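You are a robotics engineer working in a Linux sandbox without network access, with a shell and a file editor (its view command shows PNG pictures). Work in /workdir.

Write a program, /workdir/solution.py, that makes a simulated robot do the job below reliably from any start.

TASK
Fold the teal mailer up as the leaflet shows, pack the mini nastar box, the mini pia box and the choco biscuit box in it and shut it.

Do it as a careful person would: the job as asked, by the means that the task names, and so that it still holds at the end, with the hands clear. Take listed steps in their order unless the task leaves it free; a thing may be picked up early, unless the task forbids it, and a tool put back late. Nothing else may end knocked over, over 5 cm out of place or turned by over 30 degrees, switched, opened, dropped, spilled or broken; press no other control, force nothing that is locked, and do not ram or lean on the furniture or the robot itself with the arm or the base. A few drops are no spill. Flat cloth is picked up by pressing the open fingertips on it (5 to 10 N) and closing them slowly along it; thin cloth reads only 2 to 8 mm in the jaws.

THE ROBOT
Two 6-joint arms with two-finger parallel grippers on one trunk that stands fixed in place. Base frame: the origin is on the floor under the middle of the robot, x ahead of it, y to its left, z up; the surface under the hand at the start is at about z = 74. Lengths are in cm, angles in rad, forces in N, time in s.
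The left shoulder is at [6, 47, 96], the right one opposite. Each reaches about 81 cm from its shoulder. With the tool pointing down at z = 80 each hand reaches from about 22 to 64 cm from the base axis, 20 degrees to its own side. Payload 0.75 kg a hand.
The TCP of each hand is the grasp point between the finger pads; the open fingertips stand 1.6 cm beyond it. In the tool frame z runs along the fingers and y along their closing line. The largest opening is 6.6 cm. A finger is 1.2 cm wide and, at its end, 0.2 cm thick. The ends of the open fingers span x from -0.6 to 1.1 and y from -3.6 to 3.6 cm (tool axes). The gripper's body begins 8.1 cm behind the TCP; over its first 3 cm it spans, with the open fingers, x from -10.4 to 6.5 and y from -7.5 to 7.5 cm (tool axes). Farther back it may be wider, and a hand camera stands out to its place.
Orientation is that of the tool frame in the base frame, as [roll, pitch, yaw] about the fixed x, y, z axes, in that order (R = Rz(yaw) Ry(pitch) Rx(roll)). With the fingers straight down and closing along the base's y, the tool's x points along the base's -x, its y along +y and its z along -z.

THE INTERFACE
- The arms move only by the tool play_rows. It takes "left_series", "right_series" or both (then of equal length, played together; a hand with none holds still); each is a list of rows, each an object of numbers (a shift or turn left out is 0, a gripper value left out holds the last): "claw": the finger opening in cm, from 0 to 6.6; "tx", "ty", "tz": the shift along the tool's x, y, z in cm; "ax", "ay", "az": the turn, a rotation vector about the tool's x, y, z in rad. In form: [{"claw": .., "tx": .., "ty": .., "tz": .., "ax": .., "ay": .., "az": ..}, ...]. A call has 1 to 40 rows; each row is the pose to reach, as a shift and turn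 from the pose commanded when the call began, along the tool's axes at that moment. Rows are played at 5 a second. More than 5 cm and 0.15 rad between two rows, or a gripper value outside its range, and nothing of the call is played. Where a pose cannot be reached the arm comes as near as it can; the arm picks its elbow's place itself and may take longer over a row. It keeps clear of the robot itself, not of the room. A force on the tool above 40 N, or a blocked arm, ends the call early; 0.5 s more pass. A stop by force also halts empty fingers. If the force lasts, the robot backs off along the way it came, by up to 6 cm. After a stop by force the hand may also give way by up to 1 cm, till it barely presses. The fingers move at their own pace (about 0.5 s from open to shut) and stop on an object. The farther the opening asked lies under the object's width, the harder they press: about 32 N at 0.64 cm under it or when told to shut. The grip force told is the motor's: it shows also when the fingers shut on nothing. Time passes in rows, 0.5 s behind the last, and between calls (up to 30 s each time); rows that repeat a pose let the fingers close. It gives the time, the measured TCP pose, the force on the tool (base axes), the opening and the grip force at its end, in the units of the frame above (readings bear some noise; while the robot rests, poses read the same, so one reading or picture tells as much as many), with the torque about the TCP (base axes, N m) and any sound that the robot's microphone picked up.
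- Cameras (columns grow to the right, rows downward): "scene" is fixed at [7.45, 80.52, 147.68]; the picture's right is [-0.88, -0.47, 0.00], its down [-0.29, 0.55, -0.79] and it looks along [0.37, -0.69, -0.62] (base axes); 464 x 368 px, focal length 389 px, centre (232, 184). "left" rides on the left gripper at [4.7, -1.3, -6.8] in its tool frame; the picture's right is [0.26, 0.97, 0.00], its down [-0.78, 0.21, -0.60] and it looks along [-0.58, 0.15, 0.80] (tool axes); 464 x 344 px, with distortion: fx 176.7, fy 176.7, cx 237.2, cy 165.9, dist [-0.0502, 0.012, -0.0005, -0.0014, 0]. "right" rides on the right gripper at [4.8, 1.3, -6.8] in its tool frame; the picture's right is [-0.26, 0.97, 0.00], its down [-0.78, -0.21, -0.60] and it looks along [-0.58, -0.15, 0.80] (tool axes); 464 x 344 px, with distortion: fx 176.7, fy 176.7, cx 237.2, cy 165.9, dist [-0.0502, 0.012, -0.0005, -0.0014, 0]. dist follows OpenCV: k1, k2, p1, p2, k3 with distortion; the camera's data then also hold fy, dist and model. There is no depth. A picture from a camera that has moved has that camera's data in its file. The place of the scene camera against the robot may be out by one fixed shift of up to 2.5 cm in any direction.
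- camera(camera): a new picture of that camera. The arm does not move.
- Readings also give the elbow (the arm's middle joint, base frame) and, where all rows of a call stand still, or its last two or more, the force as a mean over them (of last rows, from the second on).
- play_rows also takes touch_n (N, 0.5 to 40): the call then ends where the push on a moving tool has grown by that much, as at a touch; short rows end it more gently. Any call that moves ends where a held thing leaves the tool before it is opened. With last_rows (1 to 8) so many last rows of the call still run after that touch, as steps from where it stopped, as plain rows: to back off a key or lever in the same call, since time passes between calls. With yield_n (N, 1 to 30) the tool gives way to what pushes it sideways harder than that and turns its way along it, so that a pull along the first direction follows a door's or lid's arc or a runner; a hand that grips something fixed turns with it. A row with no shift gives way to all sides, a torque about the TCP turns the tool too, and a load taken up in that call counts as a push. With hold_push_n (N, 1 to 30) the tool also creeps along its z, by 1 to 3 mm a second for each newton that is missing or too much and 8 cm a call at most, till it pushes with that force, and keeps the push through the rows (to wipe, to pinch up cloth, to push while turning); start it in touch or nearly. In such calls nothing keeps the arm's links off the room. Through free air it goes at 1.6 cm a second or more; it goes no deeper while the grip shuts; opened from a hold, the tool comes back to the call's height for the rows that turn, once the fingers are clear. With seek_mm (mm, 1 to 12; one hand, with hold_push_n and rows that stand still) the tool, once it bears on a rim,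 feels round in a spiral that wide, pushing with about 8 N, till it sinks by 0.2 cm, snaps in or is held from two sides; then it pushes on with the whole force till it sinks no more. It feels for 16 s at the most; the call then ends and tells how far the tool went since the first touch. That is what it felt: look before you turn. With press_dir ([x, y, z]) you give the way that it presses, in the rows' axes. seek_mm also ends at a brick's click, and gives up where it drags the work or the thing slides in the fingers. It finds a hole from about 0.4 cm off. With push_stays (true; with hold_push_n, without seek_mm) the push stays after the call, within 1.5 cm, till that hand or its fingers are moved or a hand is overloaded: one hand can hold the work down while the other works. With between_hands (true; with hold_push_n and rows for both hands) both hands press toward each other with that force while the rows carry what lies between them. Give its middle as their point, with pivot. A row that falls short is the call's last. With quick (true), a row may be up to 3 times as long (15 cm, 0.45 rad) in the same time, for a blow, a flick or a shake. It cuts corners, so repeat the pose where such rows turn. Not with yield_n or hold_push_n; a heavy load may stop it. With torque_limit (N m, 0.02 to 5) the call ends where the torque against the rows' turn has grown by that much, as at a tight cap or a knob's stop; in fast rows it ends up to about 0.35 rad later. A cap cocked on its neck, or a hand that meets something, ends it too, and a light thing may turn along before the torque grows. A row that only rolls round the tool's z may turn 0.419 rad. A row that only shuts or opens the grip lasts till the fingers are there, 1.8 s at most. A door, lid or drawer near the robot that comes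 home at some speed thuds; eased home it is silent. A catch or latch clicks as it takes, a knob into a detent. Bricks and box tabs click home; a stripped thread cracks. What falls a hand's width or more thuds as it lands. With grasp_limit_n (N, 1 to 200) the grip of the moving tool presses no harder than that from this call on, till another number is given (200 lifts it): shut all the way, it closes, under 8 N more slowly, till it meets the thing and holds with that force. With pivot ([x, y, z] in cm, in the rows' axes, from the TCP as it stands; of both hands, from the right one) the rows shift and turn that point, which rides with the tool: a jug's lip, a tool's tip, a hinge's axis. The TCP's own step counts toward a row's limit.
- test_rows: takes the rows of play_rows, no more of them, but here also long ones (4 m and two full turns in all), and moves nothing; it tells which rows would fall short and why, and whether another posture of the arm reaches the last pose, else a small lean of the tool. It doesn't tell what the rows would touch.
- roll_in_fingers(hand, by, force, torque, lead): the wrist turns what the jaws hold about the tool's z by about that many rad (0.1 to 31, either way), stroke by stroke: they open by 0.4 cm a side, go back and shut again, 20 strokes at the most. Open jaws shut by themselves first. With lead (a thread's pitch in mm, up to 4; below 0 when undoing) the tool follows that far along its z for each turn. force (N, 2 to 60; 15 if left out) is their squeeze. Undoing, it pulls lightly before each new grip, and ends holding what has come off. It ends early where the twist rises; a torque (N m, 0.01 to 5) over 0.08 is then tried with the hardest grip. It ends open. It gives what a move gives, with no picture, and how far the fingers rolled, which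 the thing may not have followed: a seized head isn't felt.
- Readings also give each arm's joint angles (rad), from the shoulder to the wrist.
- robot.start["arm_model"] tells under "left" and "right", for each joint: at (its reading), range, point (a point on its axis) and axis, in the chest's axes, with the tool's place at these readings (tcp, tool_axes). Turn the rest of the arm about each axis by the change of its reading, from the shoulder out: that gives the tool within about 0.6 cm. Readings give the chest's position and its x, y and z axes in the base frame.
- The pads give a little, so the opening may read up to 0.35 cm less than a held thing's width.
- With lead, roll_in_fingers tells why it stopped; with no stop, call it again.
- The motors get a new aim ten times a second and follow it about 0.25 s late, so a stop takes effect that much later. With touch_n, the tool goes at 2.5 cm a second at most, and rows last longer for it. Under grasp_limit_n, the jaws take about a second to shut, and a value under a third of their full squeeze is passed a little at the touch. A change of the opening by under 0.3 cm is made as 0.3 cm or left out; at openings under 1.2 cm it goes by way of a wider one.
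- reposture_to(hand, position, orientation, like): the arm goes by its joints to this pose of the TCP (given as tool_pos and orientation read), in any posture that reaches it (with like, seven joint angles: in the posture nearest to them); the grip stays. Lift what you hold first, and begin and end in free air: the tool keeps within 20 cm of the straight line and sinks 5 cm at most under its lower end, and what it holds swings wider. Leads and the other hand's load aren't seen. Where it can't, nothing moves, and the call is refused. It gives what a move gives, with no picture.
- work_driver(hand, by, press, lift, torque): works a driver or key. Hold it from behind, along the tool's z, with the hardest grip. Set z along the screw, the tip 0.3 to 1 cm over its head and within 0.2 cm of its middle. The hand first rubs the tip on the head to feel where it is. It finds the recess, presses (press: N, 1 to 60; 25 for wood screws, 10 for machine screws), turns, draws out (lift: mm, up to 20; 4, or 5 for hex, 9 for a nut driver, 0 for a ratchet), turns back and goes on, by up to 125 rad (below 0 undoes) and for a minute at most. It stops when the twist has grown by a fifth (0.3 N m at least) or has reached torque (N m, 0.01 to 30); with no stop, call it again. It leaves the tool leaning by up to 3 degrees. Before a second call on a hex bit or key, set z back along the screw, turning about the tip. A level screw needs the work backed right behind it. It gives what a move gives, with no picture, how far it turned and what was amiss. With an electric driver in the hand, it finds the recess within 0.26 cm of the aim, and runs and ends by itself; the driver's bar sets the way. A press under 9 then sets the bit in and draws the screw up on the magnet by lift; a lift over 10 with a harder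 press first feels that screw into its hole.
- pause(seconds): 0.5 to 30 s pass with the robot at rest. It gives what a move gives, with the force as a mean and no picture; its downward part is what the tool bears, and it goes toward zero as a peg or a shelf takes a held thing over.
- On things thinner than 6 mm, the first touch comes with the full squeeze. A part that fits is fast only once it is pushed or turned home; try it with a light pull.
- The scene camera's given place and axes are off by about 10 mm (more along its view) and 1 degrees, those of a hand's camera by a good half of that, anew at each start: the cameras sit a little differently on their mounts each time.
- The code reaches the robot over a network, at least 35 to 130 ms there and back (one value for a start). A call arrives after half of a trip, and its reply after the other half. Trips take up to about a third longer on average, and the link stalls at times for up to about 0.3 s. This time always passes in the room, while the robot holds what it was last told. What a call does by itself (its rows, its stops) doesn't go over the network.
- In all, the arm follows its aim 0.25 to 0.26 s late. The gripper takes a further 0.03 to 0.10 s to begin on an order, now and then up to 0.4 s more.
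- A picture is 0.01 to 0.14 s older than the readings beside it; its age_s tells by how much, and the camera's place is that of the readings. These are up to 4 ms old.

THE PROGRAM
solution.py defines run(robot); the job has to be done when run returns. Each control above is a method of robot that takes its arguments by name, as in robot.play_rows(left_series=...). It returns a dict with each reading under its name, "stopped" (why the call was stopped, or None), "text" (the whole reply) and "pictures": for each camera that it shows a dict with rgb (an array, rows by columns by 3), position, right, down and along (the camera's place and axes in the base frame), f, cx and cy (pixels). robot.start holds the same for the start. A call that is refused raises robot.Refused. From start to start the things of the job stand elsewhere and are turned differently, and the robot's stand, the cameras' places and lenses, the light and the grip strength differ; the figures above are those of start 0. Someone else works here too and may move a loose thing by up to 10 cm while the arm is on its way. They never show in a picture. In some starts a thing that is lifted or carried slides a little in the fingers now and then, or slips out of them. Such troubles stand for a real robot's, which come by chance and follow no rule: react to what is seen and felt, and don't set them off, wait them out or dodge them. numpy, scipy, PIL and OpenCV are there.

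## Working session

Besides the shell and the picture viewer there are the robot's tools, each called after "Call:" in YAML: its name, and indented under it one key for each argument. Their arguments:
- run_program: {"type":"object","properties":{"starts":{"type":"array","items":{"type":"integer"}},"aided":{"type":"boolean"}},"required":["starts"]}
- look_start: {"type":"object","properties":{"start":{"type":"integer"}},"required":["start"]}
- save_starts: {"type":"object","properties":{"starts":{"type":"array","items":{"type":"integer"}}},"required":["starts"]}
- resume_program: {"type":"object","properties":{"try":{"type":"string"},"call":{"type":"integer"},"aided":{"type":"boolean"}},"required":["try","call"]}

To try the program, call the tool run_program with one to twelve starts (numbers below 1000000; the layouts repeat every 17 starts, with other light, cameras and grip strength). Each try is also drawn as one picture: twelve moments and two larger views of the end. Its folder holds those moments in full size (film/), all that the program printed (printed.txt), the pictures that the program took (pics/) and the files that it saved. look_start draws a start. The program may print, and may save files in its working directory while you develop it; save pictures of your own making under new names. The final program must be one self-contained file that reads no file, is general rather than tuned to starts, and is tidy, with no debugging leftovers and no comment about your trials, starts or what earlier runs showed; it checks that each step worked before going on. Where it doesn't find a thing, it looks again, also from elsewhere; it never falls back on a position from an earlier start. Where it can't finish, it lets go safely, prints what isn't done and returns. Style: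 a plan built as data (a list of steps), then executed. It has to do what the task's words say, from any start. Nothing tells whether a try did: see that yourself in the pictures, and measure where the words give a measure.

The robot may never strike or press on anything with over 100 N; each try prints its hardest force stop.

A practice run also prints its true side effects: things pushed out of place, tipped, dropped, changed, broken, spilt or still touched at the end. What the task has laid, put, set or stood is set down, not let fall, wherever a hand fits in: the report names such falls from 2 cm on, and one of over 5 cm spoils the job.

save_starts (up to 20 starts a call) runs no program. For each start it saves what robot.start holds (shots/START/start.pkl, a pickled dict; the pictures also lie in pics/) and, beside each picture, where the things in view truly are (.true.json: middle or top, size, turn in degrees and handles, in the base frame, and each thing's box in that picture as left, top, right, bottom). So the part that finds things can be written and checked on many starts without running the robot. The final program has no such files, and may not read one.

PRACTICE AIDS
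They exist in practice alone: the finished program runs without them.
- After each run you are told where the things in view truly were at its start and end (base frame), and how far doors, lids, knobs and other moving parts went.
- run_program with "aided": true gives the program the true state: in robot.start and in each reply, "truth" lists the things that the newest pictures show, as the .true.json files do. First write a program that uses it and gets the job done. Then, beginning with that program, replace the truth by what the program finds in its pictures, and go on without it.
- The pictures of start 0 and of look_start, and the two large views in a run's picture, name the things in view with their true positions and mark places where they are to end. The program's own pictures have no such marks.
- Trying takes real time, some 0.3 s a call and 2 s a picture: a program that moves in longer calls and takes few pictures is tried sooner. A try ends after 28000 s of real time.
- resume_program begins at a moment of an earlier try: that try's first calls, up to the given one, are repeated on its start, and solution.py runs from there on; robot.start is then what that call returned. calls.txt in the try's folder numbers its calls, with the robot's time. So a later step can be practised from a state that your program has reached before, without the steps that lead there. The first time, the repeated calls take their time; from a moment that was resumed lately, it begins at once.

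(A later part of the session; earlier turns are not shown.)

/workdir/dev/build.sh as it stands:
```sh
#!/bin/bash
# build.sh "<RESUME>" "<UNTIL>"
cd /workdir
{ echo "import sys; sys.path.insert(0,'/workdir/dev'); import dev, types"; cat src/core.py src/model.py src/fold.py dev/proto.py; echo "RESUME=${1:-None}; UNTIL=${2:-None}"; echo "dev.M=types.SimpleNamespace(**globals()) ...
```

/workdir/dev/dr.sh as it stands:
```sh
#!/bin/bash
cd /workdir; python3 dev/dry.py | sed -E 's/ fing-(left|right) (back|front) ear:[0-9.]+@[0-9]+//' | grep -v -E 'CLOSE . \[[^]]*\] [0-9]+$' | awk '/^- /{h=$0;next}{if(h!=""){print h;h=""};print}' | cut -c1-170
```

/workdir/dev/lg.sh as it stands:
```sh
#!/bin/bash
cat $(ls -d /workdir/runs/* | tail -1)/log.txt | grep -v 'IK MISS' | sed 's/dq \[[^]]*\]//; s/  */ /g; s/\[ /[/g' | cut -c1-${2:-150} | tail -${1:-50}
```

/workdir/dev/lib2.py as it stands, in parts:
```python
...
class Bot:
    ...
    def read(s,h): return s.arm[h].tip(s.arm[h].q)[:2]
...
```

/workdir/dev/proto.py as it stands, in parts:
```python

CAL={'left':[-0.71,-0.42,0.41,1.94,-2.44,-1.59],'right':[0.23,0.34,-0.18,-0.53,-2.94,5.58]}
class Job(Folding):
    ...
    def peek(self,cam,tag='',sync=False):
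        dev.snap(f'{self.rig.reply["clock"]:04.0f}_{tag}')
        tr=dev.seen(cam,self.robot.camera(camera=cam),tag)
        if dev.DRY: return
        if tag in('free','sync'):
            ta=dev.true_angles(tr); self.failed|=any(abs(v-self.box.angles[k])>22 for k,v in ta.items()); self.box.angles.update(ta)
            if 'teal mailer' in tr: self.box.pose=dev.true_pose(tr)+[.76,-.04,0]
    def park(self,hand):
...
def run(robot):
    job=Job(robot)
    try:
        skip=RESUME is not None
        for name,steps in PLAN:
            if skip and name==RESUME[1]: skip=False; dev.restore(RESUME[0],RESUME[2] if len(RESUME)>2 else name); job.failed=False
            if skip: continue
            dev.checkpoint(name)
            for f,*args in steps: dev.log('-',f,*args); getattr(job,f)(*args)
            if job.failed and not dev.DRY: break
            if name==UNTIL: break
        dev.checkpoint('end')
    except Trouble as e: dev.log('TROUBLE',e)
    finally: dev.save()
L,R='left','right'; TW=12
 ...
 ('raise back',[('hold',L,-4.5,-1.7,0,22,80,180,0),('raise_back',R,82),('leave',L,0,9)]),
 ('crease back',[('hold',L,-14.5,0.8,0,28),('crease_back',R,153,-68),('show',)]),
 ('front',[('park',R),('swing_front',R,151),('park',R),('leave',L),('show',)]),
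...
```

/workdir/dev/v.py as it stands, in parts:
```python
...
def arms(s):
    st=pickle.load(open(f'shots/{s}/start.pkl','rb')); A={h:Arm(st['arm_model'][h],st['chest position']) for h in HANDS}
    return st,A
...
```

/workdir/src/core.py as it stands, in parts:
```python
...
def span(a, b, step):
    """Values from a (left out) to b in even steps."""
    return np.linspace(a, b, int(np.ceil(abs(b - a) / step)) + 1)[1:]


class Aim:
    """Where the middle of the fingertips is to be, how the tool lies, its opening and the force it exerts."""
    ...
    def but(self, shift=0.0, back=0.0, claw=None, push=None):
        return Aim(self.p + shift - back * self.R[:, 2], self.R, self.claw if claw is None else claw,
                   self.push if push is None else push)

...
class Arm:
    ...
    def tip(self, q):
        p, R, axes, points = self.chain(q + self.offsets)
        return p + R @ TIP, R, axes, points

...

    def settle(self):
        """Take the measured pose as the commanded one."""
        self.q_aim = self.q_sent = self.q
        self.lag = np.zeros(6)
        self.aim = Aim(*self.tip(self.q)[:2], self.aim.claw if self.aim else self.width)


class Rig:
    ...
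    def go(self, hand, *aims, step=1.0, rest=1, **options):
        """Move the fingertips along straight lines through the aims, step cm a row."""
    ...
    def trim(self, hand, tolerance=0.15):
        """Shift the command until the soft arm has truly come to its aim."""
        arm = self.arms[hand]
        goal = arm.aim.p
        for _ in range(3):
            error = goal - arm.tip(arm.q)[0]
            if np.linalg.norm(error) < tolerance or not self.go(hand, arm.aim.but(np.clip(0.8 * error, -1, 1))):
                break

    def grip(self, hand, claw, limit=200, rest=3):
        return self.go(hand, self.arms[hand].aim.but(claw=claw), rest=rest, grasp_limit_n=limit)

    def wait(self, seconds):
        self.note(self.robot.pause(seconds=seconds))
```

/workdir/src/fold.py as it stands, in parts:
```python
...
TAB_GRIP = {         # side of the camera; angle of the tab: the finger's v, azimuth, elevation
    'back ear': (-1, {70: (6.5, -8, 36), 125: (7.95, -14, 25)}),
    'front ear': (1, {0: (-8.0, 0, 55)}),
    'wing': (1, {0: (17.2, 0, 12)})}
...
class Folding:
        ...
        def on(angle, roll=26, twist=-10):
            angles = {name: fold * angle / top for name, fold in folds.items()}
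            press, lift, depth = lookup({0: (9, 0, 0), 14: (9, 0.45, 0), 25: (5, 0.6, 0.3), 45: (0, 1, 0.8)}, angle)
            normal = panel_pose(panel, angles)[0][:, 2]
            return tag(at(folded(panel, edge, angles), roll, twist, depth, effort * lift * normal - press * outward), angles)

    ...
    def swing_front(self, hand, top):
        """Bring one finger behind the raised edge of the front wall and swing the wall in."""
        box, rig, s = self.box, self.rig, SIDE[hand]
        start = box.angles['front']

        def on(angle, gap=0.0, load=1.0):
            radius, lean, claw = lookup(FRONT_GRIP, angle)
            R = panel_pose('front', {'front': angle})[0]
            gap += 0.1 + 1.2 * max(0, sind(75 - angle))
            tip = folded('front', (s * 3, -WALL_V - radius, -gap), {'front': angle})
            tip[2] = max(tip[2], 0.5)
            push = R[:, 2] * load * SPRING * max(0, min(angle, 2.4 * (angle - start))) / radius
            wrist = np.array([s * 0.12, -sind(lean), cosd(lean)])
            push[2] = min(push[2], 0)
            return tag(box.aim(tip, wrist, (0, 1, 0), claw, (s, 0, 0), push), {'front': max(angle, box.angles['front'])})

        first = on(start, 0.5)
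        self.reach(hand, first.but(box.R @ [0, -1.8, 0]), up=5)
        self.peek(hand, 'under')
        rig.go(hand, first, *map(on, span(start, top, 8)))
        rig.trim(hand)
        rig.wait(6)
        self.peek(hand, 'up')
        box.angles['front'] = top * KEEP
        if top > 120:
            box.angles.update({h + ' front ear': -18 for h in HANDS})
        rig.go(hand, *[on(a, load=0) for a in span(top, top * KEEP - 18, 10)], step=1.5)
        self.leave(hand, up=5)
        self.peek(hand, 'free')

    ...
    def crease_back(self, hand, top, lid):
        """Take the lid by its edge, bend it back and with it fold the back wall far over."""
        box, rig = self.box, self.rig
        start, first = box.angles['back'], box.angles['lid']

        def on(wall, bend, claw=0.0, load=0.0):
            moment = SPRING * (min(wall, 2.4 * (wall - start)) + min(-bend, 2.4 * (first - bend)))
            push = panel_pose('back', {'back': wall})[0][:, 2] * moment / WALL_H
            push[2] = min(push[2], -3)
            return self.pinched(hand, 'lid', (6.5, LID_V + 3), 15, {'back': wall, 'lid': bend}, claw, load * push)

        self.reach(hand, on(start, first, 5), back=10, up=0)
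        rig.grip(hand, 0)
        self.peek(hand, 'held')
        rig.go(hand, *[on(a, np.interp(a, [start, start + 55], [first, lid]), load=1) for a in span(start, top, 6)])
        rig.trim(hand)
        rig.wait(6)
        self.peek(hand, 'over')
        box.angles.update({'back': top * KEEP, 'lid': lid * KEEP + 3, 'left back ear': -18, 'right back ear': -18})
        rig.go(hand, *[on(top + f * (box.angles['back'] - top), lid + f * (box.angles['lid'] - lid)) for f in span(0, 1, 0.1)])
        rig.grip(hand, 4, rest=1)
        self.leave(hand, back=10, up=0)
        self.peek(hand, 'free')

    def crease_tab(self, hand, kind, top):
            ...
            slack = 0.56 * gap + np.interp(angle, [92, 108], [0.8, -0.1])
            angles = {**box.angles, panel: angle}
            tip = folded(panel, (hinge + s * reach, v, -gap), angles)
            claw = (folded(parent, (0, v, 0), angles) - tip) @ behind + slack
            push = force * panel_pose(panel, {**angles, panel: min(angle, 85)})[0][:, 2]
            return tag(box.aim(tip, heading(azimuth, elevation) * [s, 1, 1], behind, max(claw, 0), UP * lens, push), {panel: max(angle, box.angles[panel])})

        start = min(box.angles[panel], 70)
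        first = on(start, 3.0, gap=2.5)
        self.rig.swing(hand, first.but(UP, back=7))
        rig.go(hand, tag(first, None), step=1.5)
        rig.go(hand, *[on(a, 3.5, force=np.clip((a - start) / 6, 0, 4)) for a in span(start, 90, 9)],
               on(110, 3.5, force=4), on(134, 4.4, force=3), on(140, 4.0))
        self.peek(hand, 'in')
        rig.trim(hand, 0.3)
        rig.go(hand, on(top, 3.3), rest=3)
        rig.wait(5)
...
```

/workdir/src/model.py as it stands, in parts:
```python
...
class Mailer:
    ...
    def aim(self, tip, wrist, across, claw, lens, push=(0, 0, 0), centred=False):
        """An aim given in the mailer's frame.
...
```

```bash
cd /workdir; cat src/vision.py dev/v.py dev/dry.py dev/q.py dev/shape.py
```

```text
# Seeing. The outline of the folded panels is laid over a picture and drawn to the edges of the teal card in it.
NAMES = list(PANELS)
HINGED = NAMES[1:]


def outline_samples(step=0.45):
    """Points along the outline of every panel: panel, place in the blank, outward normal, whether the edge is cut."""
    rows = []
    for index, (name, (parent, _, _, outline)) in enumerate(PANELS.items()):
        corners = np.array(outline, float)
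        joined = [np.float32(o) for n, (p, _, _, o) in PANELS.items() if p == name or n == parent]
        for a, b in zip(corners, np.roll(corners, -1, axis=0)):
            length, along = np.linalg.norm(b - a), unit(b - a)
            normal = np.array([along[1], -along[0]])
            normal *= np.sign(normal @ (a - corners.mean(axis=0)))
            for t in np.linspace(0.25, length - 0.25, max(1, int(length / step))):
                point = a + t * along
                cut = all(cv2.pointPolygonTest(o, tuple(point + 0.15 * normal), False) < 0 for o in joined)
                notch = name == 'front' or name.endswith('inner')
                if not (cut and notch and min(abs(point)) < 1.3):
                    rows.append([index, *point, CARD / 2, *normal, 0, cut])
    rows = np.array(rows)
    return rows[:, 0].astype(int), rows[:, 1:4], rows[:, 4:7], rows[:, 7] > 0


def half_planes(outline):
    corners = np.array(outline, float)
    along = np.roll(corners, -1, axis=0) - corners
    normals = np.c_[along[:, 1], -along[:, 0]] / np.linalg.norm(along, axis=1)[:, None]
    normals *= np.sign(((corners - corners.mean(axis=0)) * normals).sum(axis=1))[:, None]
    return normals, (normals * corners).sum(axis=1)


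EDGE_PANEL, EDGE_POINT, EDGE_NORMAL, EDGE_CUT = outline_samples()
BOUNDS = [half_planes(outline) for _, _, _, outline in PANELS.values()]


def lineage(name):
    return [name] + lineage(PANELS[name][0]) if PANELS[name][0] else []


MOVED_BY = np.array([[hinge in lineage(name) for hinge in HINGED] for name in NAMES])


class Shape:
    """The panels of the mailer in the base frame."""

    def __init__(self, box):
        poses = [panel_pose(name, box.angles) for name in NAMES]
        self.R = np.array([box.R @ R for R, _ in poses])
        self.t = box.world([t for _, t in poses])
        self.axes = np.array([R @ PANELS[name][2] for name, R in zip(HINGED, self.R[1:])])
        self.pivots = np.array([R @ [*PANELS[name][1], CARD / 2] for name, R in zip(HINGED, self.R[1:])]) + self.t[1:]

    def first_hit(self, origin, rays, margin=0.0):
        """For each ray, the multiple of its length at which it meets a panel, and which one that is."""
        hits = np.full((len(NAMES), len(rays)), np.inf)
        for hit, R, t, (normals, limits) in zip(hits, self.R, self.t, BOUNDS):
            start, way = (origin - t) @ R, rays @ R
            depth = (CARD / 2 - start[2]) / np.where(np.abs(way[:, 2]) < 1e-9, 1e-9, way[:, 2])
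            inside = ((start[:2] + depth[:, None] * way[:, :2]) @ normals.T < limits + margin).all(axis=1)
            hit[inside & (depth > 0)] = depth[inside & (depth > 0)]
        return hits.min(axis=0), hits.argmin(axis=0)


class View:
    """A picture, and where its camera is believed to have been."""

    def __init__(self, picture):
        self.f = np.array([picture['f'], picture.get('fy', picture['f'])])
        self.centre = np.array([picture['cx'], picture['cy']])
        self.dist = np.array(picture.get('dist', np.zeros(5)), float)
        self.p = np.array(picture['position'], float)
        self.R = Rotation.from_matrix(np.column_stack([picture[k] for k in ('right', 'down', 'along')])).as_matrix()
        self.rgb = cv2.GaussianBlur(np.float32(picture['rgb']), (0, 0), 0.6)
        red, green, blue = self.rgb.transpose(2, 0, 1)
        self.teal = (green - red) / (green + red + 16)
        self.size = np.array(red.shape[::-1])

    def project(self, points):
        local = (points - self.p) @ self.R
        x, y = np.moveaxis(local[..., :2] / np.maximum(local[..., 2:], 0.01), -1, 0)
        k1, k2, p1, p2, k3 = self.dist
        r = np.minimum(x * x + y * y, 6)
        gain = 1 + k1 * r + k2 * r ** 2 + k3 * r ** 3
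        x, y = x * gain + 2 * p1 * x * y + p2 * (r + 2 * x * x), y * gain + p1 * (r + 2 * y * y) + 2 * p2 * x * y
        return np.stack([x, y], axis=-1) * self.f + self.centre

    def rays(self, pixels):
        matrix = np.array([[self.f[0], 0, self.centre[0]], [0, self.f[1], self.centre[1]], [0, 0, 1]])
        flat = cv2.undistortPoints(np.array(pixels, float).reshape(-1, 1, 2), matrix, self.dist)[:, 0]
        return np.c_[flat, np.ones(len(flat))] @ self.R.T

    def within(self, pixels, margin=4):
        return ((pixels > margin) & (pixels < self.size - 1 - margin)).all(axis=-1)

    def sample(self, image, pixels):
        return map_coordinates(image, [pixels[..., 1], pixels[..., 0]], order=1, mode='nearest')

    def expected_edges(self, shape):
        """Where the teal ends, against the room or the brown cut edge: samples, points, pixels, normals, thinness."""
        R = shape.R[EDGE_PANEL]
        points = np.einsum('nij,nj->ni', R, EDGE_POINT) + shape.t[EDGE_PANEL]
        out, sight = np.einsum('nij,nj->ni', R, EDGE_NORMAL), self.p - points
        face = R[:, :, 2] * np.sign((R[:, :, 2] * sight).sum(axis=1))[:, None] * CARD / 2
        pixels = self.project(points + face)
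        along = self.project(points + face + 0.05 * np.cross(R[:, :, 2], out)) - pixels
        normals = np.c_[along[:, 1], -along[:, 0]] / (np.linalg.norm(along, axis=1)[:, None] + 1e-9)
        normals *= np.sign(((self.project(points + face + 0.05 * out) - pixels) * normals).sum(axis=1))[:, None]
        band = ((self.project(points - face) - pixels) * normals).sum(axis=1)
        depth, panel = shape.first_hit(self.p, -sight - 0.1 * out)
        seen = (panel == EDGE_PANEL) | ((1 - depth) * np.linalg.norm(sight, axis=1) < 0.2)
        seen &= self.within(pixels) & (-sight @ self.R[:, 2] > 4) & (np.linalg.norm(along, axis=1) > 0.06)
        index = np.flatnonzero(seen)
        if not len(index):
            return index, points[index], pixels[index], normals[index], index > 0
        beyond = pixels[index] + normals[index] * (np.maximum(band[index], 0)[:, None] + 2.5)
        backed = np.isfinite(shape.first_hit(self.p, self.rays(beyond), 0.1)[0])
        wide = np.isfinite(shape.first_hit(self.p, self.rays(pixels[index] - 2.5 * normals[index]), 0.1)[0])
        thin = backed & (band[index] < 3)
        keep = wide & (~backed | EDGE_CUT[index] & (band[index] > 0.7))
        index, thin = index[keep], thin[keep]
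        lift = np.where(thin, 0, np.where(EDGE_CUT[index] | (band[index] < 0), 1, -0.7))
        points = points[index] + lift[:, None] * face[index]
        return index, points, self.project(points), normals[index], thin

    def find_edges(self, pixels, normals, thin, reach):
        """How far along its normal each expected edge truly lies, in pixels; NaN where none is found."""
        steps = np.arange(-np.ceil(reach.max()) - 3, np.ceil(reach.max()) + 3.1, 0.5)
        lines = pixels[:, None] + normals[:, None] * steps[:, None]
        teal, red, green = (self.sample(image, lines) for image in (self.teal, self.rgb[..., 0], self.rgb[..., 1]))
        warm = red - green

        def at(values, shift):
            return values[:, 6 + shift:values.shape[1] - 6 + shift]

        solid = (at(red, 5) > 70) | (at(warm, 4) > 0.12 * at(red, 4) + 2)
        step = (at(warm, 1) - at(warm, -1)) * ((at(teal, -5) > 0.18) & (at(teal, 4) < 0.1) & solid)
        ridge = np.minimum(at(red, 0) - at(red, -5), at(red, 0) - at(red, 5)) * (np.minimum(at(teal, -5), at(teal, 5)) > 0.15)
        ridge = (ridge > 6) * (at(red, 0) - (at(red, -3) + at(red, 3)) / 2)
        score = np.where(thin[:, None], ridge, step)
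        distance = np.abs(steps[6:-6]) / reach[:, None]
        best = (np.minimum(score, 12 + 0.2 * score) * (1.6 - distance) * (distance <= 1)).argmax(axis=1)
        rows, best = np.arange(len(best)), np.clip(best, 2, score.shape[1] - 3)
        best += np.argmax([score[rows, best + k] for k in (-1, 0, 1)], axis=0) - 1
        before, peak, after = (score[rows, best + k] for k in (-1, 0, 1))
        offsets = steps[6:-6][best] + np.clip(0.25 * (before - after) / np.minimum(before - 2 * peak + after, -1e-6), -0.3, 0.3)
        return np.where((peak > 3) & self.within(pixels + normals * offsets[:, None]), offsets, np.nan)

    def gradients(self, points, normals):
        """Pixels that each point moves along its normal for a shift of 1 cm along x, y and z."""
        pixels = self.project(points)
        return np.stack([((self.project(points + 0.01 * e) - pixels) * normals).sum(axis=1) for e in np.eye(3)], axis=1) * 100
import sys,pickle,glob,os,time,numpy as np
os.chdir('/workdir'); sys.path[:0]=['/workdir','/workdir/dev']; import dev,shape
exec(''.join(open(f'src/{n}.py').read() for n in ('core','model','vision')+(('track',) if os.path.exists('src/track.py') else ())))
import types; dev.M=types.SimpleNamespace(**globals())
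def arms(s):
    st=pickle.load(open(f'shots/{s}/start.pkl','rb')); A={h:Arm(st['arm_model'][h],st['chest position']) for h in HANDS}
    return st,A
def recs(*ns):
    out=[]
    for n in ns:
        for i,r in enumerate(pickle.load(open(glob.glob(f'runs/{n:03d}_*')[0]+'/rec.pkl','rb'))): r['id']=f'{n}.{i}'; out.append(r)
    return out
def truebox(r):
    dev.TRUTH.update(r['truth']); p=dev.true_pose(r['truth'])
    if p is None: return None
    b=Mailer(*p); b.angles.update(r['box'][1]); b.angles.update(dev.true_angles(r['truth'])); return b
def overlay(pic,view,box,sc=2,reach=3,text=''):
    im=cv2.resize(pic['rgb'],None,fx=sc,fy=sc,interpolation=cv2.INTER_CUBIC)[...,::-1].copy()
    idx,P,px,n,thin=view.expected_edges(Shape(box))
    if len(idx):
        e=view.find_edges(px,n,thin,np.full(len(idx),reach))
        for (x,y),t,k in zip(px,thin,e): cv2.circle(im,(int((x+.5)*sc),int((y+.5)*sc)),1,(0,0,255) if np.isnan(k) else (0,255,255) if t else (255,0,0),-1)
    cv2.putText(im,text,(4,16),0,.55,(0,0,0),3); cv2.putText(im,text,(4,16),0,.55,(255,255,255),1); return im
def sheet(ims,cols,name='m.png',scale=1):
    h=max(i.shape[0] for i in ims); w=max(i.shape[1] for i in ims); S=np.zeros((h*-(-len(ims)//cols),w*cols,3),np.uint8)
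    for k,i in enumerate(ims): S[k//cols*h:k//cols*h+i.shape[0],k%cols*w:k%cols*w+i.shape[1]]=i
    cv2.imwrite(name,cv2.resize(S,None,fx=scale,fy=scale,interpolation=cv2.INTER_AREA))
import sys,pickle,runpy,os,glob,numpy as np
os.chdir('/workdir'); sys.path[:0]=['/workdir','/workdir/dev']; import rect,dev
g=runpy.run_path('/workdir/solution.py'); S=int(os.environ.get('S',5))
class Fake:
    def __init__(s):
        s.start=pickle.load(open(f'/workdir/shots/{S}/start.pkl','rb')); s.start['truth']=list(rect.truth(S).values()); s.r=dict(s.start); s.r['text']=''; s.r['stopped']=None
    def dry(s,rig):
        for h,a in rig.arms.items():
            q=np.zeros(7); q[g['JOINTS']]=a.q_aim; s.r[h+'_joint angles']=q; s.r[h+'_gripper_width']=a.aim.claw
    def play_rows(s,**k):
        s.r['clock']+=.5+.2*len(k.get('left_series',k.get('right_series'))); return dict(s.r)
    def camera(s,camera): return s.start
    def pause(s,seconds): s.r['clock']+=seconds; return dict(s.r)
os.makedirs('/tmp/dry',exist_ok=True); [os.remove(f) for f in glob.glob('/tmp/dry/*.png')]; f=Fake(); os.chdir('/tmp/dry'); dev.DRY=True; dev.QUIET=True; g['run'](f)
print(''.join(l for l in open('log.txt') if not l.startswith('==')),'dry time',f.r['clock'])
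import sys,runpy,pickle,numpy as np,os
os.chdir('/workdir'); sys.path[:0]=['/workdir','/workdir/dev']; import dev,shape
g=runpy.run_path('/workdir/solution.py'); globals().update({k:v for k,v in g.items() if not k.startswith('__')})
st=pickle.load(open('shots/5/start.pkl','rb')); ARM={h:Arm(st['arm_model'][h],st['chest position']) for h in HANDS}
"""dev only: gripper point cloud, clearance and drawing"""
import numpy as np, cv2
from scipy.spatial import cKDTree
def _box(x,y,z,st=.8):
    g=[np.linspace(a,b,max(2,int((b-a)/st)+1)) for a,b in (x,y,z)]
    P=np.stack(np.meshgrid(*g),-1).reshape(-1,3)
    k=sum((P[:,i]==g[i][0])|(P[:,i]==g[i][-1]) for i in range(3))>0
    return P[k]
# tip frame: origin between the fingertips
BODY=np.vstack([_box((-2.1,1.7),(-7.6,7.6),(-11.7,-9.1)),_box((-4,1),(-2.6,2.6),(-16.3,-11.7)),_box((-10.9,-6.5),(-2.1,2.1),(-14.5,-10.8)),
  _box((-6.5,-4),(-1.5,1.5),(-15.3,-13)),_box((3.9,6.1),(-2.4,2.4),(-10.3,-8.2)),_box((-2.9,2.2),(-2.9,2.9),(-23,-16.3))])
_F=[]
for d in np.arange(0,9.2,.4):
    yi=np.interp(d,[0,5.4,9.2],[0,.65,.7]); yo=np.interp(d,[0,2,4,5.5,9.2],[.15,1.05,2,2.5,2.6]); x0=np.interp(d,[0,6.5,9.2],[-.5,-2.9,-2.2]); x1=np.interp(d,[0,6.5,9.2],[.5,2.4,1.8])
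    for x in np.linspace(x0,x1,5): _F+=[(x,yi,-d),(x,yo,-d)]
FING=np.array(_F)
def cloud(p,R,w):
    f=FING+[0,w/2,0]; return np.vstack([f,f*[1,-1,1],BODY])@R.T+p
def armcloud(a,q,w):
    p,R,A,P=a.tip(q); C=cloud(p,R,w); wr=p-R[:,2]*21.7; el=P[2]
    d=(el-wr)/np.linalg.norm(el-wr); e1=np.cross(d,[0,0,1.]); e1/=np.linalg.norm(e1); e2=np.cross(d,e1)
    T=np.array([wr+d*t+3.2*(np.cos(k)*e1+np.sin(k)*e2) for t in np.arange(-2,28,2.) for k in np.arange(8)*np.pi/4])
    return np.vstack([C,T])
def gap(A,B): return cKDTree(A).query(B)[0].min()
def standgap(C): 
    d=np.c_[C[:,0]-17,C[:,2]-83.5]; return np.where((d>0).all(1),np.linalg.norm(d,axis=1),d.max(1)).min()
def _rot(ax,a): return cv2.Rodrigues(np.array(ax,float)*np.radians(a))[0]
def panels(A):
    """A: dict of angles -> {name: polygon in mailer frame}"""
    out={}; I=(np.eye(3),np.zeros(3))
    def hinge(T,pt,ax,a):
        Q=_rot(ax,a); pt=np.array([*pt,.15]); return T[0]@Q,T[1]+T[0]@(pt-Q@pt)
    def put(n,T,poly): out[n]=np.c_[np.array(poly,float),np.full(len(poly),.15)]@T[0].T+T[1]
    g=lambda n:A.get(n,0)
    put('base',I,[(-8.83,-4.9),(8.83,-4.9),(8.83,4.9),(-8.83,4.9)])
    W={}
    for n,t in (('f',-1),('b',1)):
        W[n]=hinge(I,(0,4.9*t),(t,0,0),g(n+'w')); put(n+'w',W[n],[(-8.45,4.9*t),(8.45,4.9*t),(8.45,12.2*t),(-8.45,12.2*t)])
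    L=hinge(W['b'],(0,12.19),(1,0,0),g('lid')); put('lid',L,[(-7.7,12.19),(7.7,12.19),(7.7,21.66),(-7.7,21.66)])
    put('tf',hinge(L,(0,21.66),(1,0,0),g('tf')),[(-7.2,21.66),(7.2,21.66),(7.2,26.3),(6.2,28.08),(5.2,28.35),(-5.2,28.35),(-6.2,28.08),(-7.2,26.3)])
    for m,s in (('l',-1),('r',1)):
        for n,t in (('f',-1),('b',1)):
            put(m+n+'e',hinge(W[n],(8.48*s,0),(0,-s,0),g(m+n+'e')),[(u*s,v*t) for u,v in [(8.48,5.2),(12.5,5.2),(12.86,5.6),(12.86,10.45),(10.3,11.9),(8.48,12)]])
        T=hinge(I,(8.83*s,0),(0,-s,0),g(m+'ow')); put(m+'ow',T,[(8.83*s,-5),(16.12*s,-5),(16.12*s,5),(8.83*s,5)])
        T=hinge(T,(16.12*s,0),(0,-s,0),g(m+'wt')); put(m+'wt',T,[(16.12*s,-4.62),(16.8*s,-4.62),(16.8*s,4.62),(16.12*s,4.62)])
        T=hinge(T,(16.8*s,0),(0,-s,0),g(m+'iw')); put(m+'iw',T,[(16.8*s,-4.62),(23.92*s,-4.33),(23.92*s,4.33),(16.8*s,4.62)])
        put(m+'lw',hinge(L,(7.68*s,0),(0,-s,0),g(m+'lw')),[(u*s,v) for u,v in [(7.68,12.45),(9.3,12.8),(10.7,13.5),(12.3,14.7),(14,16.5),(14,18.7),(7.68,21.03)]])
    return out
def views(items,S=9):
    """items: list of (points or polygon in mailer frame, colour, is_polygon)"""
    ims=[]
    for i,j,ri,rj in ((0,1,(-30,30),(-24,30)),(0,2,(-30,30),(-3,32)),(1,2,(-24,30),(-3,32))):
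        im=np.full((54*S,(ri[1]-ri[0])*S,3),255,np.uint8); f=lambda P:np.c_[(P[:,i]-ri[0])*S,(rj[1]-P[:,j])*S].astype(np.int32)
        if j==2: cv2.line(im,(0,rj[1]*S),(2000,rj[1]*S),(0,0,0),1)
        for P,c,poly in items:
            if poly: cv2.polylines(im,[f(P)],True,c,2)
            else:
                for x,y in f(P): cv2.circle(im,(int(x),int(y)),1,c,-1)
        ims.append(im)
    return np.hstack(ims)
```

```bash
cd /workdir; cat dev/b2.py; dev/lg.sh 70 170; ls runs/037_start5 runs/037_start5/film
```

```text
exec(open('/workdir/dev/v.py').read())
st,A=arms(5); O=pickle.load(open('/tmp/obs.pkl','rb')); O=[o for o in O if len(o['res'])>40]
for o in O: o['v']=View(o['pic']); k=np.abs(o['res'])<.8; [o.__setitem__(n,o[n][k]) for n in('P','n','E')]
def grav(a,q):
    p,R,ax,pt=a.chain(q); ms=[(2,(pt[1]+pt[2])/2,1.0),(3,(pt[2]+pt[3])/2,.7),(4,pt[4],.6),(6,p-R[:,2]*11,.9)]
    return np.array([sum(m*9.8*np.cross(c-pt[j],-UP)@ax[j]/100 for k,c,m in ms if j<k) for j in range(6)])
for o in O: o['g']=grav(A[o['cam']],o['q'])
def cam(o,X):
    h=o['cam']; x=X[:12] if h=='left' else X[12:24]; g=X[24:]
    p,R=A[h].chain(o['q']+x[:6]+g[3:9]*o['g']+g[9:15]*np.tanh(o['g']*3))[:2]; v=o['v']; v.p=p+R@(o['mount'][0]+x[6:9])+g[:3]; v.R=R@rot(x[9:12])@o['mount'][1]; return v,p+R@TIP+g[:3]
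def lin(o):
    v=o['v']; e=((o['E']-v.project(o['P']))*o['n']).sum(1); G=v.gradients(o['P'],o['n']); return e,G
# reduce each picture to a 6-dof pose measurement with information
for o in O:
    X=np.zeros(39); X[:6]=np.radians([-0.71,-0.42,0.41,1.94,-2.44,-1.59]); X[12:18]=np.radians([0.23,0.34,-0.18,-0.53,-2.94,5.58]); X[24]=-.76
    v,tip=cam(o,X); v.p,v.R=o.get('meas',(v.p+o['x'][:3],rot(o['x'][3:])@v.R)); e,G=lin(o); J=-np.c_[G,np.cross(o['P']-v.p,G)]
    H=J.T@J/(.5**2*max(1,len(e)/25))+1e-6*np.eye(6); o['C0']=np.linalg.inv(H); o['meas']=(v.p.copy(),v.R.copy())
    o['L']=np.linalg.cholesky(np.linalg.inv(o['C0']+np.diag([.1]*3+[.005]*3)**2)).T
free=[o for o in O if o['tag'] in('free','under','sync')]
def diff(o,X):
    v,tip=cam(o,X); return np.r_[o['meas'][0]-v.p,rotvec(o['meas'][1]@v.R.T)],tip-v.p

X0=np.zeros(39); X0[:6]=np.radians([-0.71,-0.42,0.41,1.94,-2.44,-1.59]); X0[12:18]=np.radians([0.23,0.34,-0.18,-0.53,-2.94,5.58])
for o in O:
    d=diff(o,X0)[0]; o['d']=d; o['J']=np.array([(diff(o,X0+1e-4*e)[0]-d)/1e-4 for e in np.eye(39)]).T
for name,ws,wg,wb in(('shift',.1,1e5,1e5),('sag',.1,30,1e5),('all',.1,30,30)):
    W=np.r_[np.tile([15]*6+[2]*3+[100]*3,2),[ws]*3,[wg]*6,[wb]*6]; x=np.zeros(39)
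    for it in range(30):
        H=np.diag(W**2); b=-W**2*X0; c=0
        for o in free:
            J=o['L']@o['J']; r=o['L']@o['d']; m=((r+J@x)**2).sum(); w=1/(1+m/8) if it else 1; H=H+w*J.T@J; b=b-w*J.T@r; c+=8*np.log(1+m/8)
        x=np.linalg.solve(H,b)
    X=X0+x
    print(name,'cost',round(c),'L',np.degrees(X[:6]).round(1),X[6:9],'R',np.degrees(X[12:18]).round(1),X[18:21],'\n   shift',X[24:27],'sag',np.degrees(X[27:33]),'play',np.degrees(X[33:]))
    if name=='shift': pickle.dump(X,open('/tmp/X.pkl','wb'))
    T={}
    for o in O:
        d,arm=diff(o,X); Pr=np.diag([.5]*3+[.02]*3)**2; d=Pr@np.linalg.solve(Pr+o['C0'],d); o['e']=np.r_[d[:3]+np.cross(d[3:],arm),np.degrees(d[3:])]; T.setdefault(o['tag'],[]).append(o['e'][:3])
    print('   tip rms',' '.join(f'{k}:{np.sqrt((np.array(t)**2).mean(0)).round(2)}' for k,t in T.items() if k in('over','held','free','sync','up')))
for o in sorted(O,key=lambda o:-np.linalg.norm(o['e'][:3]))[:8]: print(o['id'],o['cam'],o['tag'],len(o['P']),o['e'],o['q'].round(1))
== crease back at 179.7
- hold left -14.5 0.8 0 28
188 l [-14.5 0.8 9.6] e 4.14 -2.03 -0.46 F 7 7 -3 w 6.61 
194 l [-14.5 0.8 9.6] e 0.07 -0.05 -0.03 F 4 6 -3 w 6.61 
196 l [-14.5 0.8 1.6] e -0.09 -0.09 -0.13 F -3 -4 4 w 6.61 
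200 l [-14.5 0.8 0.6] e 0.21 0.17 0.15 F -3 -1 33 w 6.61 
- crease_back right 153 -68
201 r [16.2 14.3 8.9] e -0.04 -0.06 -0.43 F 1 -11 4 w 5.0 
203 r [6.5 12.4 7.2] e -0.38 -0.01 -0.19 F 4 -11 4 w 5.0 
205 r [6.5 12.4 7.2] e -0.41 0.04 -0.10 F 4 -10 5 w 0.18 
 see r held back=44 rbe=14 [37.3 -0.2 -87.8] 
210 r [6.5 -1.3 6.4] e -0.26 0.58 1.18 F 1 8 9 w 0.2 
211 r [6.7 -1.8 5.5] e -0.46 0.70 1.73 F 4 2 22 w 0.2 
212 r [6.9 -2.0 4.9] e -0.68 0.70 2.05 F 2 4 23 w 0.2 
213 r [7.1 -2.0 4.5] e -0.94 0.54 2.18 F 1 1 25 w 0.2 
 see r over back=161 lbe=-72 lid=-72 rbe=-72 [37.1 -0.3 -88.6] 
223 r [6.5 6.7 9.8] e -0.24 0.05 -0.13 F 4 -9 3 w 0.2 
224 r [6.5 6.7 9.8] e -0.22 -0.00 -0.17 F 3 -8 3 w 4.0 
226 r [16.2 8.2 11.9] e -0.19 0.12 -0.39 F -3 8 -6 w 4.0 
 see r free back=88 lbe=-36 rbe=-36 rt=1 [37.1 -0.3 -88.5] 
- show
 see s sync lbe=-36 rbe=-36 rt=1 [37.1 -0.3 -88.6] 
== front at 226.1
- park right
228 r [22.0 -3.0 16.0] e -0.16 0.02 -0.10 F -2 7 -2 w 6.59 
- swing_front right 151
232 r [3.0 -10.1 9.4] e 0.11 0.00 -0.27 F 8 -4 1 w 2.99 
233 r [3.0 -10.1 4.4] e -0.07 0.13 -0.10 F -2 1 2 w 2.99 
 see r under back=88 front=48 lbe=-36 rt=1 [37.1 -0.3 -88.5] 
238 r [3.1 1.4 3.6] e 0.04 -0.50 0.14 F 13 -15 17 w 3.08 
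238 r [3.0 1.8 3.5] e 0.07 -0.69 -0.01 F 14 -16 15 w 3.08 
240 r [3.0 2.0 3.6] e 0.08 -0.83 -0.27 F 14 -17 14 w 3.08 
241 r [3.0 2.2 3.8] e 0.08 -0.94 -0.50 F 13 -15 9 w 3.08 
 see r up back=88 front=148 lbe=-36 lfe=-27 lid=-34 rbe=-36 rfe=-27 [37.3 -0.2 -88. ] 
250 r [3.0 -5.4 5.2] e 0.21 0.04 -0.44 F -9 6 -3 w 2.99 
252 r [3.0 -5.4 10.2] e 0.08 -0.03 -0.46 F 1 0 -4 w 2.99 
 see r free back=88 front=88 lbe=-36 lfe=-12 lid=-34 rfe=-12 [37.3 -0.2 -88. ] 
- park right
255 r [22.0 -3.0 16.0] e 0.03 0.09 -0.09 F -3 8 -1 w 6.59 
- leave left
258 l [-14.6 0.7 5.6] e -0.02 -0.17 -0.07 F 2 1 -5 w 6.61 
- show
 see s sync back=88 front=88 lbe=-36 lfe=-12 lid=-34 [37.2 -0.2 -88.1] 
== right ears at 258.1
- pinch_front left
260 l [-3.5 -5.1 11.1] e 0.14 -0.01 -0.26 F -0 -1 -3 w 4.0 
262 l [-3.5 -5.1 5.1] e 0.08 -0.06 -0.17 F 2 2 3 w 4.0 
263 l [-3.5 -5.1 5.1] e 0.08 -0.04 -0.24 F 1 0 3 w 0.18 
265 l [-3.5 -5.1 5.1] e 0.11 -0.04 -0.23 F 1 -0 18 w 0.18 
- peek left sync
 see l sync back=87 front=89 lbe=-36 lfe=-12 lid=-34 rfe=-12 [36.9 -0.3 -89. ] 
- crease_tab right back ear 158
267 r [14.9 8.1 6.7] e -0.12 -0.10 -0.23 F 3 -6 4 w 0.0 
269 r [9.3 8.9 1.5] e 0.43 0.86 0.05 F 5 -4 6 w 0.0 
274 r [5.8 3.7 3.4] e 2.61 3.32 0.22 F 12 -1 9 w 2.61 
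 see r in back=120 front=92 lbe=-36 lfe=-12 lw=-4 lid=-44 rbe=8 ro=-3 rt=2 [36.5 -0.2 -90.1] tilt 1
276 r [4.8 2.7 3.2] e 3.72 4.51 0.36 F 17 9 9 w 2.56 
277 r [3.8 1.7 3.1] e 4.79 5.84 0.38 F -1 2 -2 w 2.7 STOP stopped in row 3 (right hand): the arm was blocked; the commanded pose is now the measured
 ['stopped in row 3 (right hand): the arm was blocked; the commanded pose is now the measured one']
TROUBLE the right hand was stopped
runs/037_start5:
calls.txt
cp_crease_back.pkl
cp_front.pkl
cp_right_ears.pkl
film
film.png
log.txt
pics
printed.txt
rec.pkl
solution.py

runs/037_start5/film:
00_94s.png
01_108s.png
02_116s.png
03_137s.png
04_153s.png
05_171s.png
06_188s.png
07_211s.png
08_226s.png
09_252s.png
10_258s.png
11_277s.png
```

View /workdir/leaf.png

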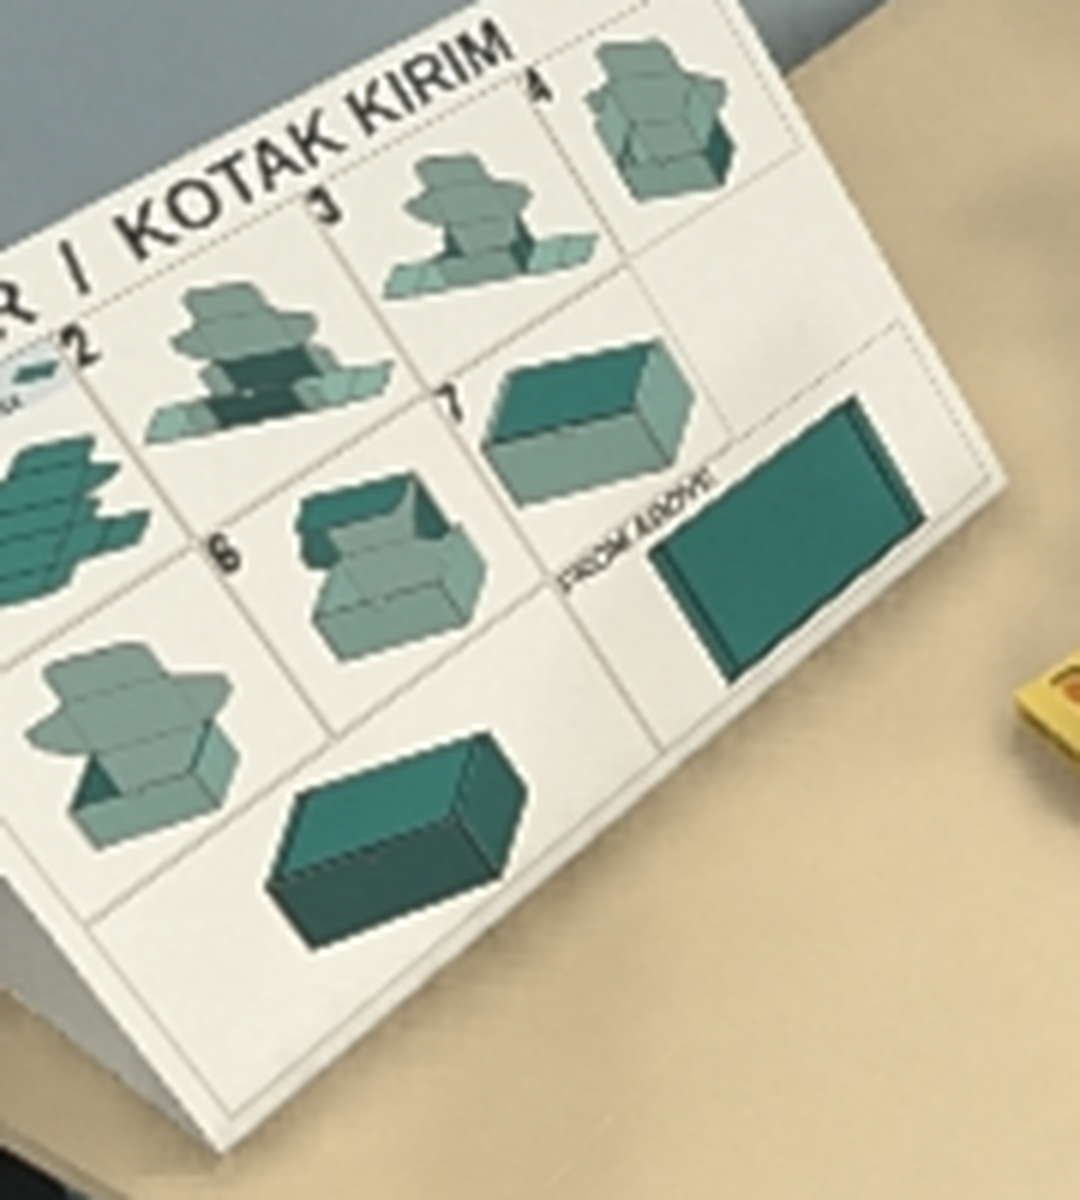

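```bash
cd /workdir; python3 - <<'E'
import re
def sub(f,a,b,c=1):
    s=open(f).read(); assert a in s,(f,a); open(f,'w').write(s.replace(a,b) if c==0 else s.replace(a,b,c))
open('dev/ed.py','w').write('''def sub(f,a,b,c=1):
    s=open(f).read(); assert a in s,(f,a); open(f,'w').write(s.replace(a,b) if c==0 else s.replace(a,b,c))
def between(f,a,b,new):
    s=open(f).read(); i=s.index(a); j=s.index(b,i) if b else len(s); open(f,'w').write(s[:i]+new+s[j:])
''')
sub('src/core.py','''            if np.linalg.norm(error) < tolerance or not self.go''','''            if not tolerance < np.linalg.norm(error) < 2.5 or not self.go''')
sub('src/core.py','''    def grip(self''','''    def dwell(self, hand):
        """Keep a fold at its aim for some seconds, while its crease gives."""
        arm = self.arms[hand]
        goal = arm.aim.p
        for _ in range(3):
            self.wait(0.8)
            self.go(hand, arm.aim.but(np.clip(0.7 * (goal - arm.tip(arm.q)[0]), -0.7, 0.7)))
        self.wait(2.5)
        dev.log('   dwell', dev.JOB.box.R.T @ (arm.tip(arm.q)[0] - goal))  #DEV

    def grip(self''')
sub('src/fold.py','''        rig.trim(hand)
        rig.wait(6)
''','''        rig.dwell(hand)
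''',0)
sub('src/fold.py','''        rig.go(hand, *[on(top + f * (box.angles['back'] - top), lid + f * (box.angles['lid'] - lid)) for f in span(0, 1, 0.1)])''',
'''        rig.go(hand, *[on(top + f * (97 - top), lid + f * (box.angles['lid'] - lid)) for f in span(0, 1, 0.1)])''')
sub('src/fold.py',"{70: (6.5, -8, 36), 125","{-40: (8.0, 36, 28), 0: (7.5, 8, 32), 30: (6.5, -8, 36), 70: (6.5, -8, 36), 125")
sub('src/fold.py',"{0: (-8.0, 0, 55)}","{-30: (-8.5, -25, 70), 10: (-8.0, 0, 55)}")
sub('src/fold.py',"first = on(start, 3.0, gap=2.5)","first = on(start, 3.3, gap=2.0)")
sub('src/fold.py',"'left back ear': -18, 'right back ear': -18","'left back ear': -28, 'right back ear': -28")
sub('src/fold.py',"h + ' front ear': -18","h + ' front ear': -22")
sub('dev/proto.py',"CAL={'left':[-0.71,-0.42,0.41,1.94,-2.44,-1.59],'right':[0.23,0.34,-0.18,-0.53,-2.94,5.58]}","CAL={'left':[-0.8,0.2,-0.2,1.9,-2.3,-2.5],'right':[0.0,0.2,-0.1,-0.6,-3.0,4.0]}")
sub('dev/proto.py',"[.76,-.04,0]","[1.06,-.17,0]")
sub('dev/proto.py',"job.failed=False\n","job.failed=False; [setattr(a,'offsets',np.radians(CAL[h])) or a.settle() for h,a in job.rig.arms.items() if np.abs(a.offsets-np.radians(CAL[h])).max()>1e-6]\n")
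sub('dev/proto.py',"('crease_back',R,153,-68)","('crease_back',R,151,-68)")
E
dev/build.sh None None; dev/dr.sh
```

```text
- shift right mini pia box 30 -43 90
   grip 0.0
    [34.4, -26.7, 74.8] 109.0
- shift right choco biscuit box 54 -36 -160
   grip 0.0
   CLOSE r [44.  12.   0.7] 23 j5:0.7@22
   CLOSE r [44.  12.   0.7] 4 j5:0.7@0
   CLOSE r [44.  12.   8.7] 5 j5:0.7@0
    [61.8, -10.9, 74.8] -160.0
- hold left 0.5 2.5 14 25 47 90 6.6 (0, -5)
   CLOSE l [0.5 2.5 0.6] 16 body-left outer:1.0@2
- pry right front (2.2, -12.2) (0, -1) (1, 0) 1 {'front': 88} 3.8
   CLOSE r [ 2.  -1.7  7.1] 40 j5:0.9@6
- leave left
   CLOSE l [0.5 2.5 5.6] 12 body-left outer:1.0@0
- crease_back right 151 -68
   CLOSE r [ 6.5 11.7  7.8] 4 fing-right wing:1.0@0
   CLOSE r [ 6.5 -1.1  6.7] 20 fing-right wing:0.7@0 other-left wing:0.6@16
   dwell [0. 0. 0.]
   CLOSE r [ 6.5  5.5 10. ] 13 other-left wing:0.6@6 fing-right wing:0.7@0
- swing_front right 151
   dwell [ 0. -0.  0.]
- crease_tab right back ear 158
   CLOSE r [5.8 3.6 3.4] 22 j6:0.5@20 body-right front ear:0.8@20 fing-right wing:0.8@20 body-right outer:1.0@20
   CLOSE r [5.6 4.3 3.3] 4 j6:0.6@0 fing-back:0.9@0 fing-right wing:0.8@0 body-right outer:0.9@0
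   CLOSE r [9.8 3.8 2. ] 9 j6:0.5@2 fing-back:1.0@0 fing-right wing:0.8@0 body-right outer:0.9@0 body-right top:1.0@2
- crease_tab right front ear 158
   CLOSE r [10.7 -8.2  3.6] 7 j5:1.0@6
   CLOSE r [ 5.5 -3.6  3.3] 21 j5:1.0@0 fing-front:1.0@18
   CLOSE r [ 5.5 -4.3  3.3] 4 fing-front:1.0@0
   CLOSE r [ 9.6 -3.9  3.3] 9 fing-front:1.0@2
- pinch_front right
   CLOSE r [ 3.5 -5.   5.1] 4 fing-front:1.0@0
   CLOSE r [ 3.5 -5.   5.1] 7 fing-front:1.0@0
- crease_tab left back ear 158
   CLOSE l [-5.8  3.6  3.4] 22 j6:1.0@20 fing-back:1.0@20 body-left front ear:0.8@20 fing-left wing:0.8@20 body-left outer:1.0@20
   CLOSE l [-5.6  4.3  3.3] 4 fing-back:1.0@0 fing-left wing:0.8@0 body-left outer:0.9@0
   CLOSE l [-9.8  3.8  2. ] 9 fing-back:1.0@0 fing-left wing:0.8@0 body-left outer:0.9@0 j6:0.9@2 body-left top:1.0@2
- crease_tab left front ear 158
   CLOSE l [-10.7  -8.2   3.6] 7 j5:0.9@6
   CLOSE l [-5.5 -3.6  3.3] 21 j5:0.9@0 fing-front:1.0@20
   CLOSE l [-5.5 -4.3  3.3] 4 fing-front:1.0@0
- pry left left inner (-23.92, -2) (-1, 0) (0, -1) 1 {'left top': 14, 'left inner': 46} 2.2
   CLOSE l [-16.9  -1.8   6.1] 30 j5:0.9@10
- raise_side left
   CLOSE l [-13.1  -3.9   7. ] 11 fing-left inner:0.8@10
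   CLOSE l [-7.6 -5.3  8.2] 10 fing-left inner:0.8@4
   CLOSE l [-17.6  -5.3   6.4] 8 fing-left inner:0.7@0
- roll_side left
   CLOSE l [-7.8 -0.4  2.1] 29 fing-left inner:0.7@12
   CLOSE l [-8.5 -0.4  1.9] 6 fing-left back ear:0.7@0 body-left inner:0.2@0
   CLOSE l [-8.5 -0.4  1.9] 5 fing-left back ear:0.7@0 body-left inner:0.2@0
   CLOSE l [-8.5 -0.4  1.4] 10 fing-left back ear:0.6@4 body-left inner:0.2@2
   CLOSE l [-8.5 -0.4  1.4] 5 fing-left back ear:0.6@0 body-left inner:0.3@0
- let_go right
   CLOSE r [ 3.5 -5.   5.1] 7 fing-front:1.0@0
- pinch_front left
   CLOSE l [-3.5 -5.   5.1] 5 fing-left top:1.0@4
   CLOSE l [-3.5 -5.   5.1] 4 fing-left top:1.0@0
   CLOSE l [-3.5 -5.   5.1] 7 fing-left top:1.0@0
- pry right right inner (23.92, -2) (1, 0) (0, -1) 1 {'right top': 14, 'right inner': 46} 2.2
   CLOSE r [16.9 -1.8  6.1] 30 other-left top:0.8@0 other-left inner:1.0@0 j5:1.0@10
- raise_side right
   CLOSE r [17.3 -3.   3.5] 11 other-left top:0.8@4 other-left inner:1.0@4
   CLOSE r [13.1 -3.9  7. ] 11 other-left top:0.8@0 other-left inner:1.0@0 fing-right inner:0.8@10
   CLOSE r [ 7.6 -5.3  8.2] 10 other-left top:0.8@0 other-left inner:1.0@0 fing-right inner:0.8@4
   CLOSE r [17.6 -5.3  6.4] 8 fing-right inner:0.7@0
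- roll_side right
   CLOSE r [ 7.8 -0.4  2.1] 29 fing-right inner:0.7@12 other-left top:0.8@16 other-left inner:1.0@16
   CLOSE r [ 8.5 -0.4  1.9] 6 fing-right back ear:0.7@0 body-right inner:0.2@0
   CLOSE r [ 8.5 -0.4  1.9] 5 fing-right back ear:0.7@0 body-right inner:0.2@0
   CLOSE r [ 8.5 -0.4  1.4] 10 fing-right back ear:0.6@4 body-right inner:0.2@0
   CLOSE r [ 8.5 -0.4  1.4] 5 fing-right back ear:0.6@0 body-right inner:0.2@0
- test
   CLOSE r [18.   6.1 12.3] 2 other-left top:0.8@0 other-left inner:1.0@0
   CLOSE r [ 6.5  7.5 11.7] 15 other-left top:0.8@0 other-left inner:1.0@0 fing-right wing:0.7@14
   CLOSE r [ 6.5  8.2 11.2] 2 other-left top:0.8@0 other-left inner:1.0@0 fing-right wing:0.7@0
   CLOSE r [ 6.5  8.8 10.6] 2 other-left top:0.8@0 other-left inner:1.0@0 fing-right wing:0.7@0
   CLOSE r [6.5 9.5 9.4] 3 other-left top:0.8@0 other-left inner:1.0@0 fing-right wing:0.7@2
   CLOSE r [6.5 9.9 8.2] 3 other-left top:0.8@0 other-left inner:1.0@0 fing-right wing:0.7@2
   CLOSE r [18.   6.7 12.1] 20 other-left top:0.8@0 other-left inner:1.0@0 fing-right wing:0.6@4
 dry time 531.6000000000003
```

```bash
cd /workdir; python3 - <<'E'
exec(open('dev/ed.py').read())
sub('src/core.py','''    def settle(self):''','''    def calibrate(self, offsets):
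        self.offsets = offsets
        self.aim = Aim(*self.tip(self.q_aim)[:2], self.aim.claw, self.aim.push)

    def settle(self):''')
sub('dev/proto.py',"[setattr(a,'offsets',np.radians(CAL[h])) or a.settle() for","[a.calibrate(np.radians(CAL[h])) for")
sub('dev/proto.py',"('crease back',[('hold'","('crease back',[('show',),('hold'")
E
dev/build.sh "('033_start5','crease back')" "'roll right'"
```

```text
(no output)
```

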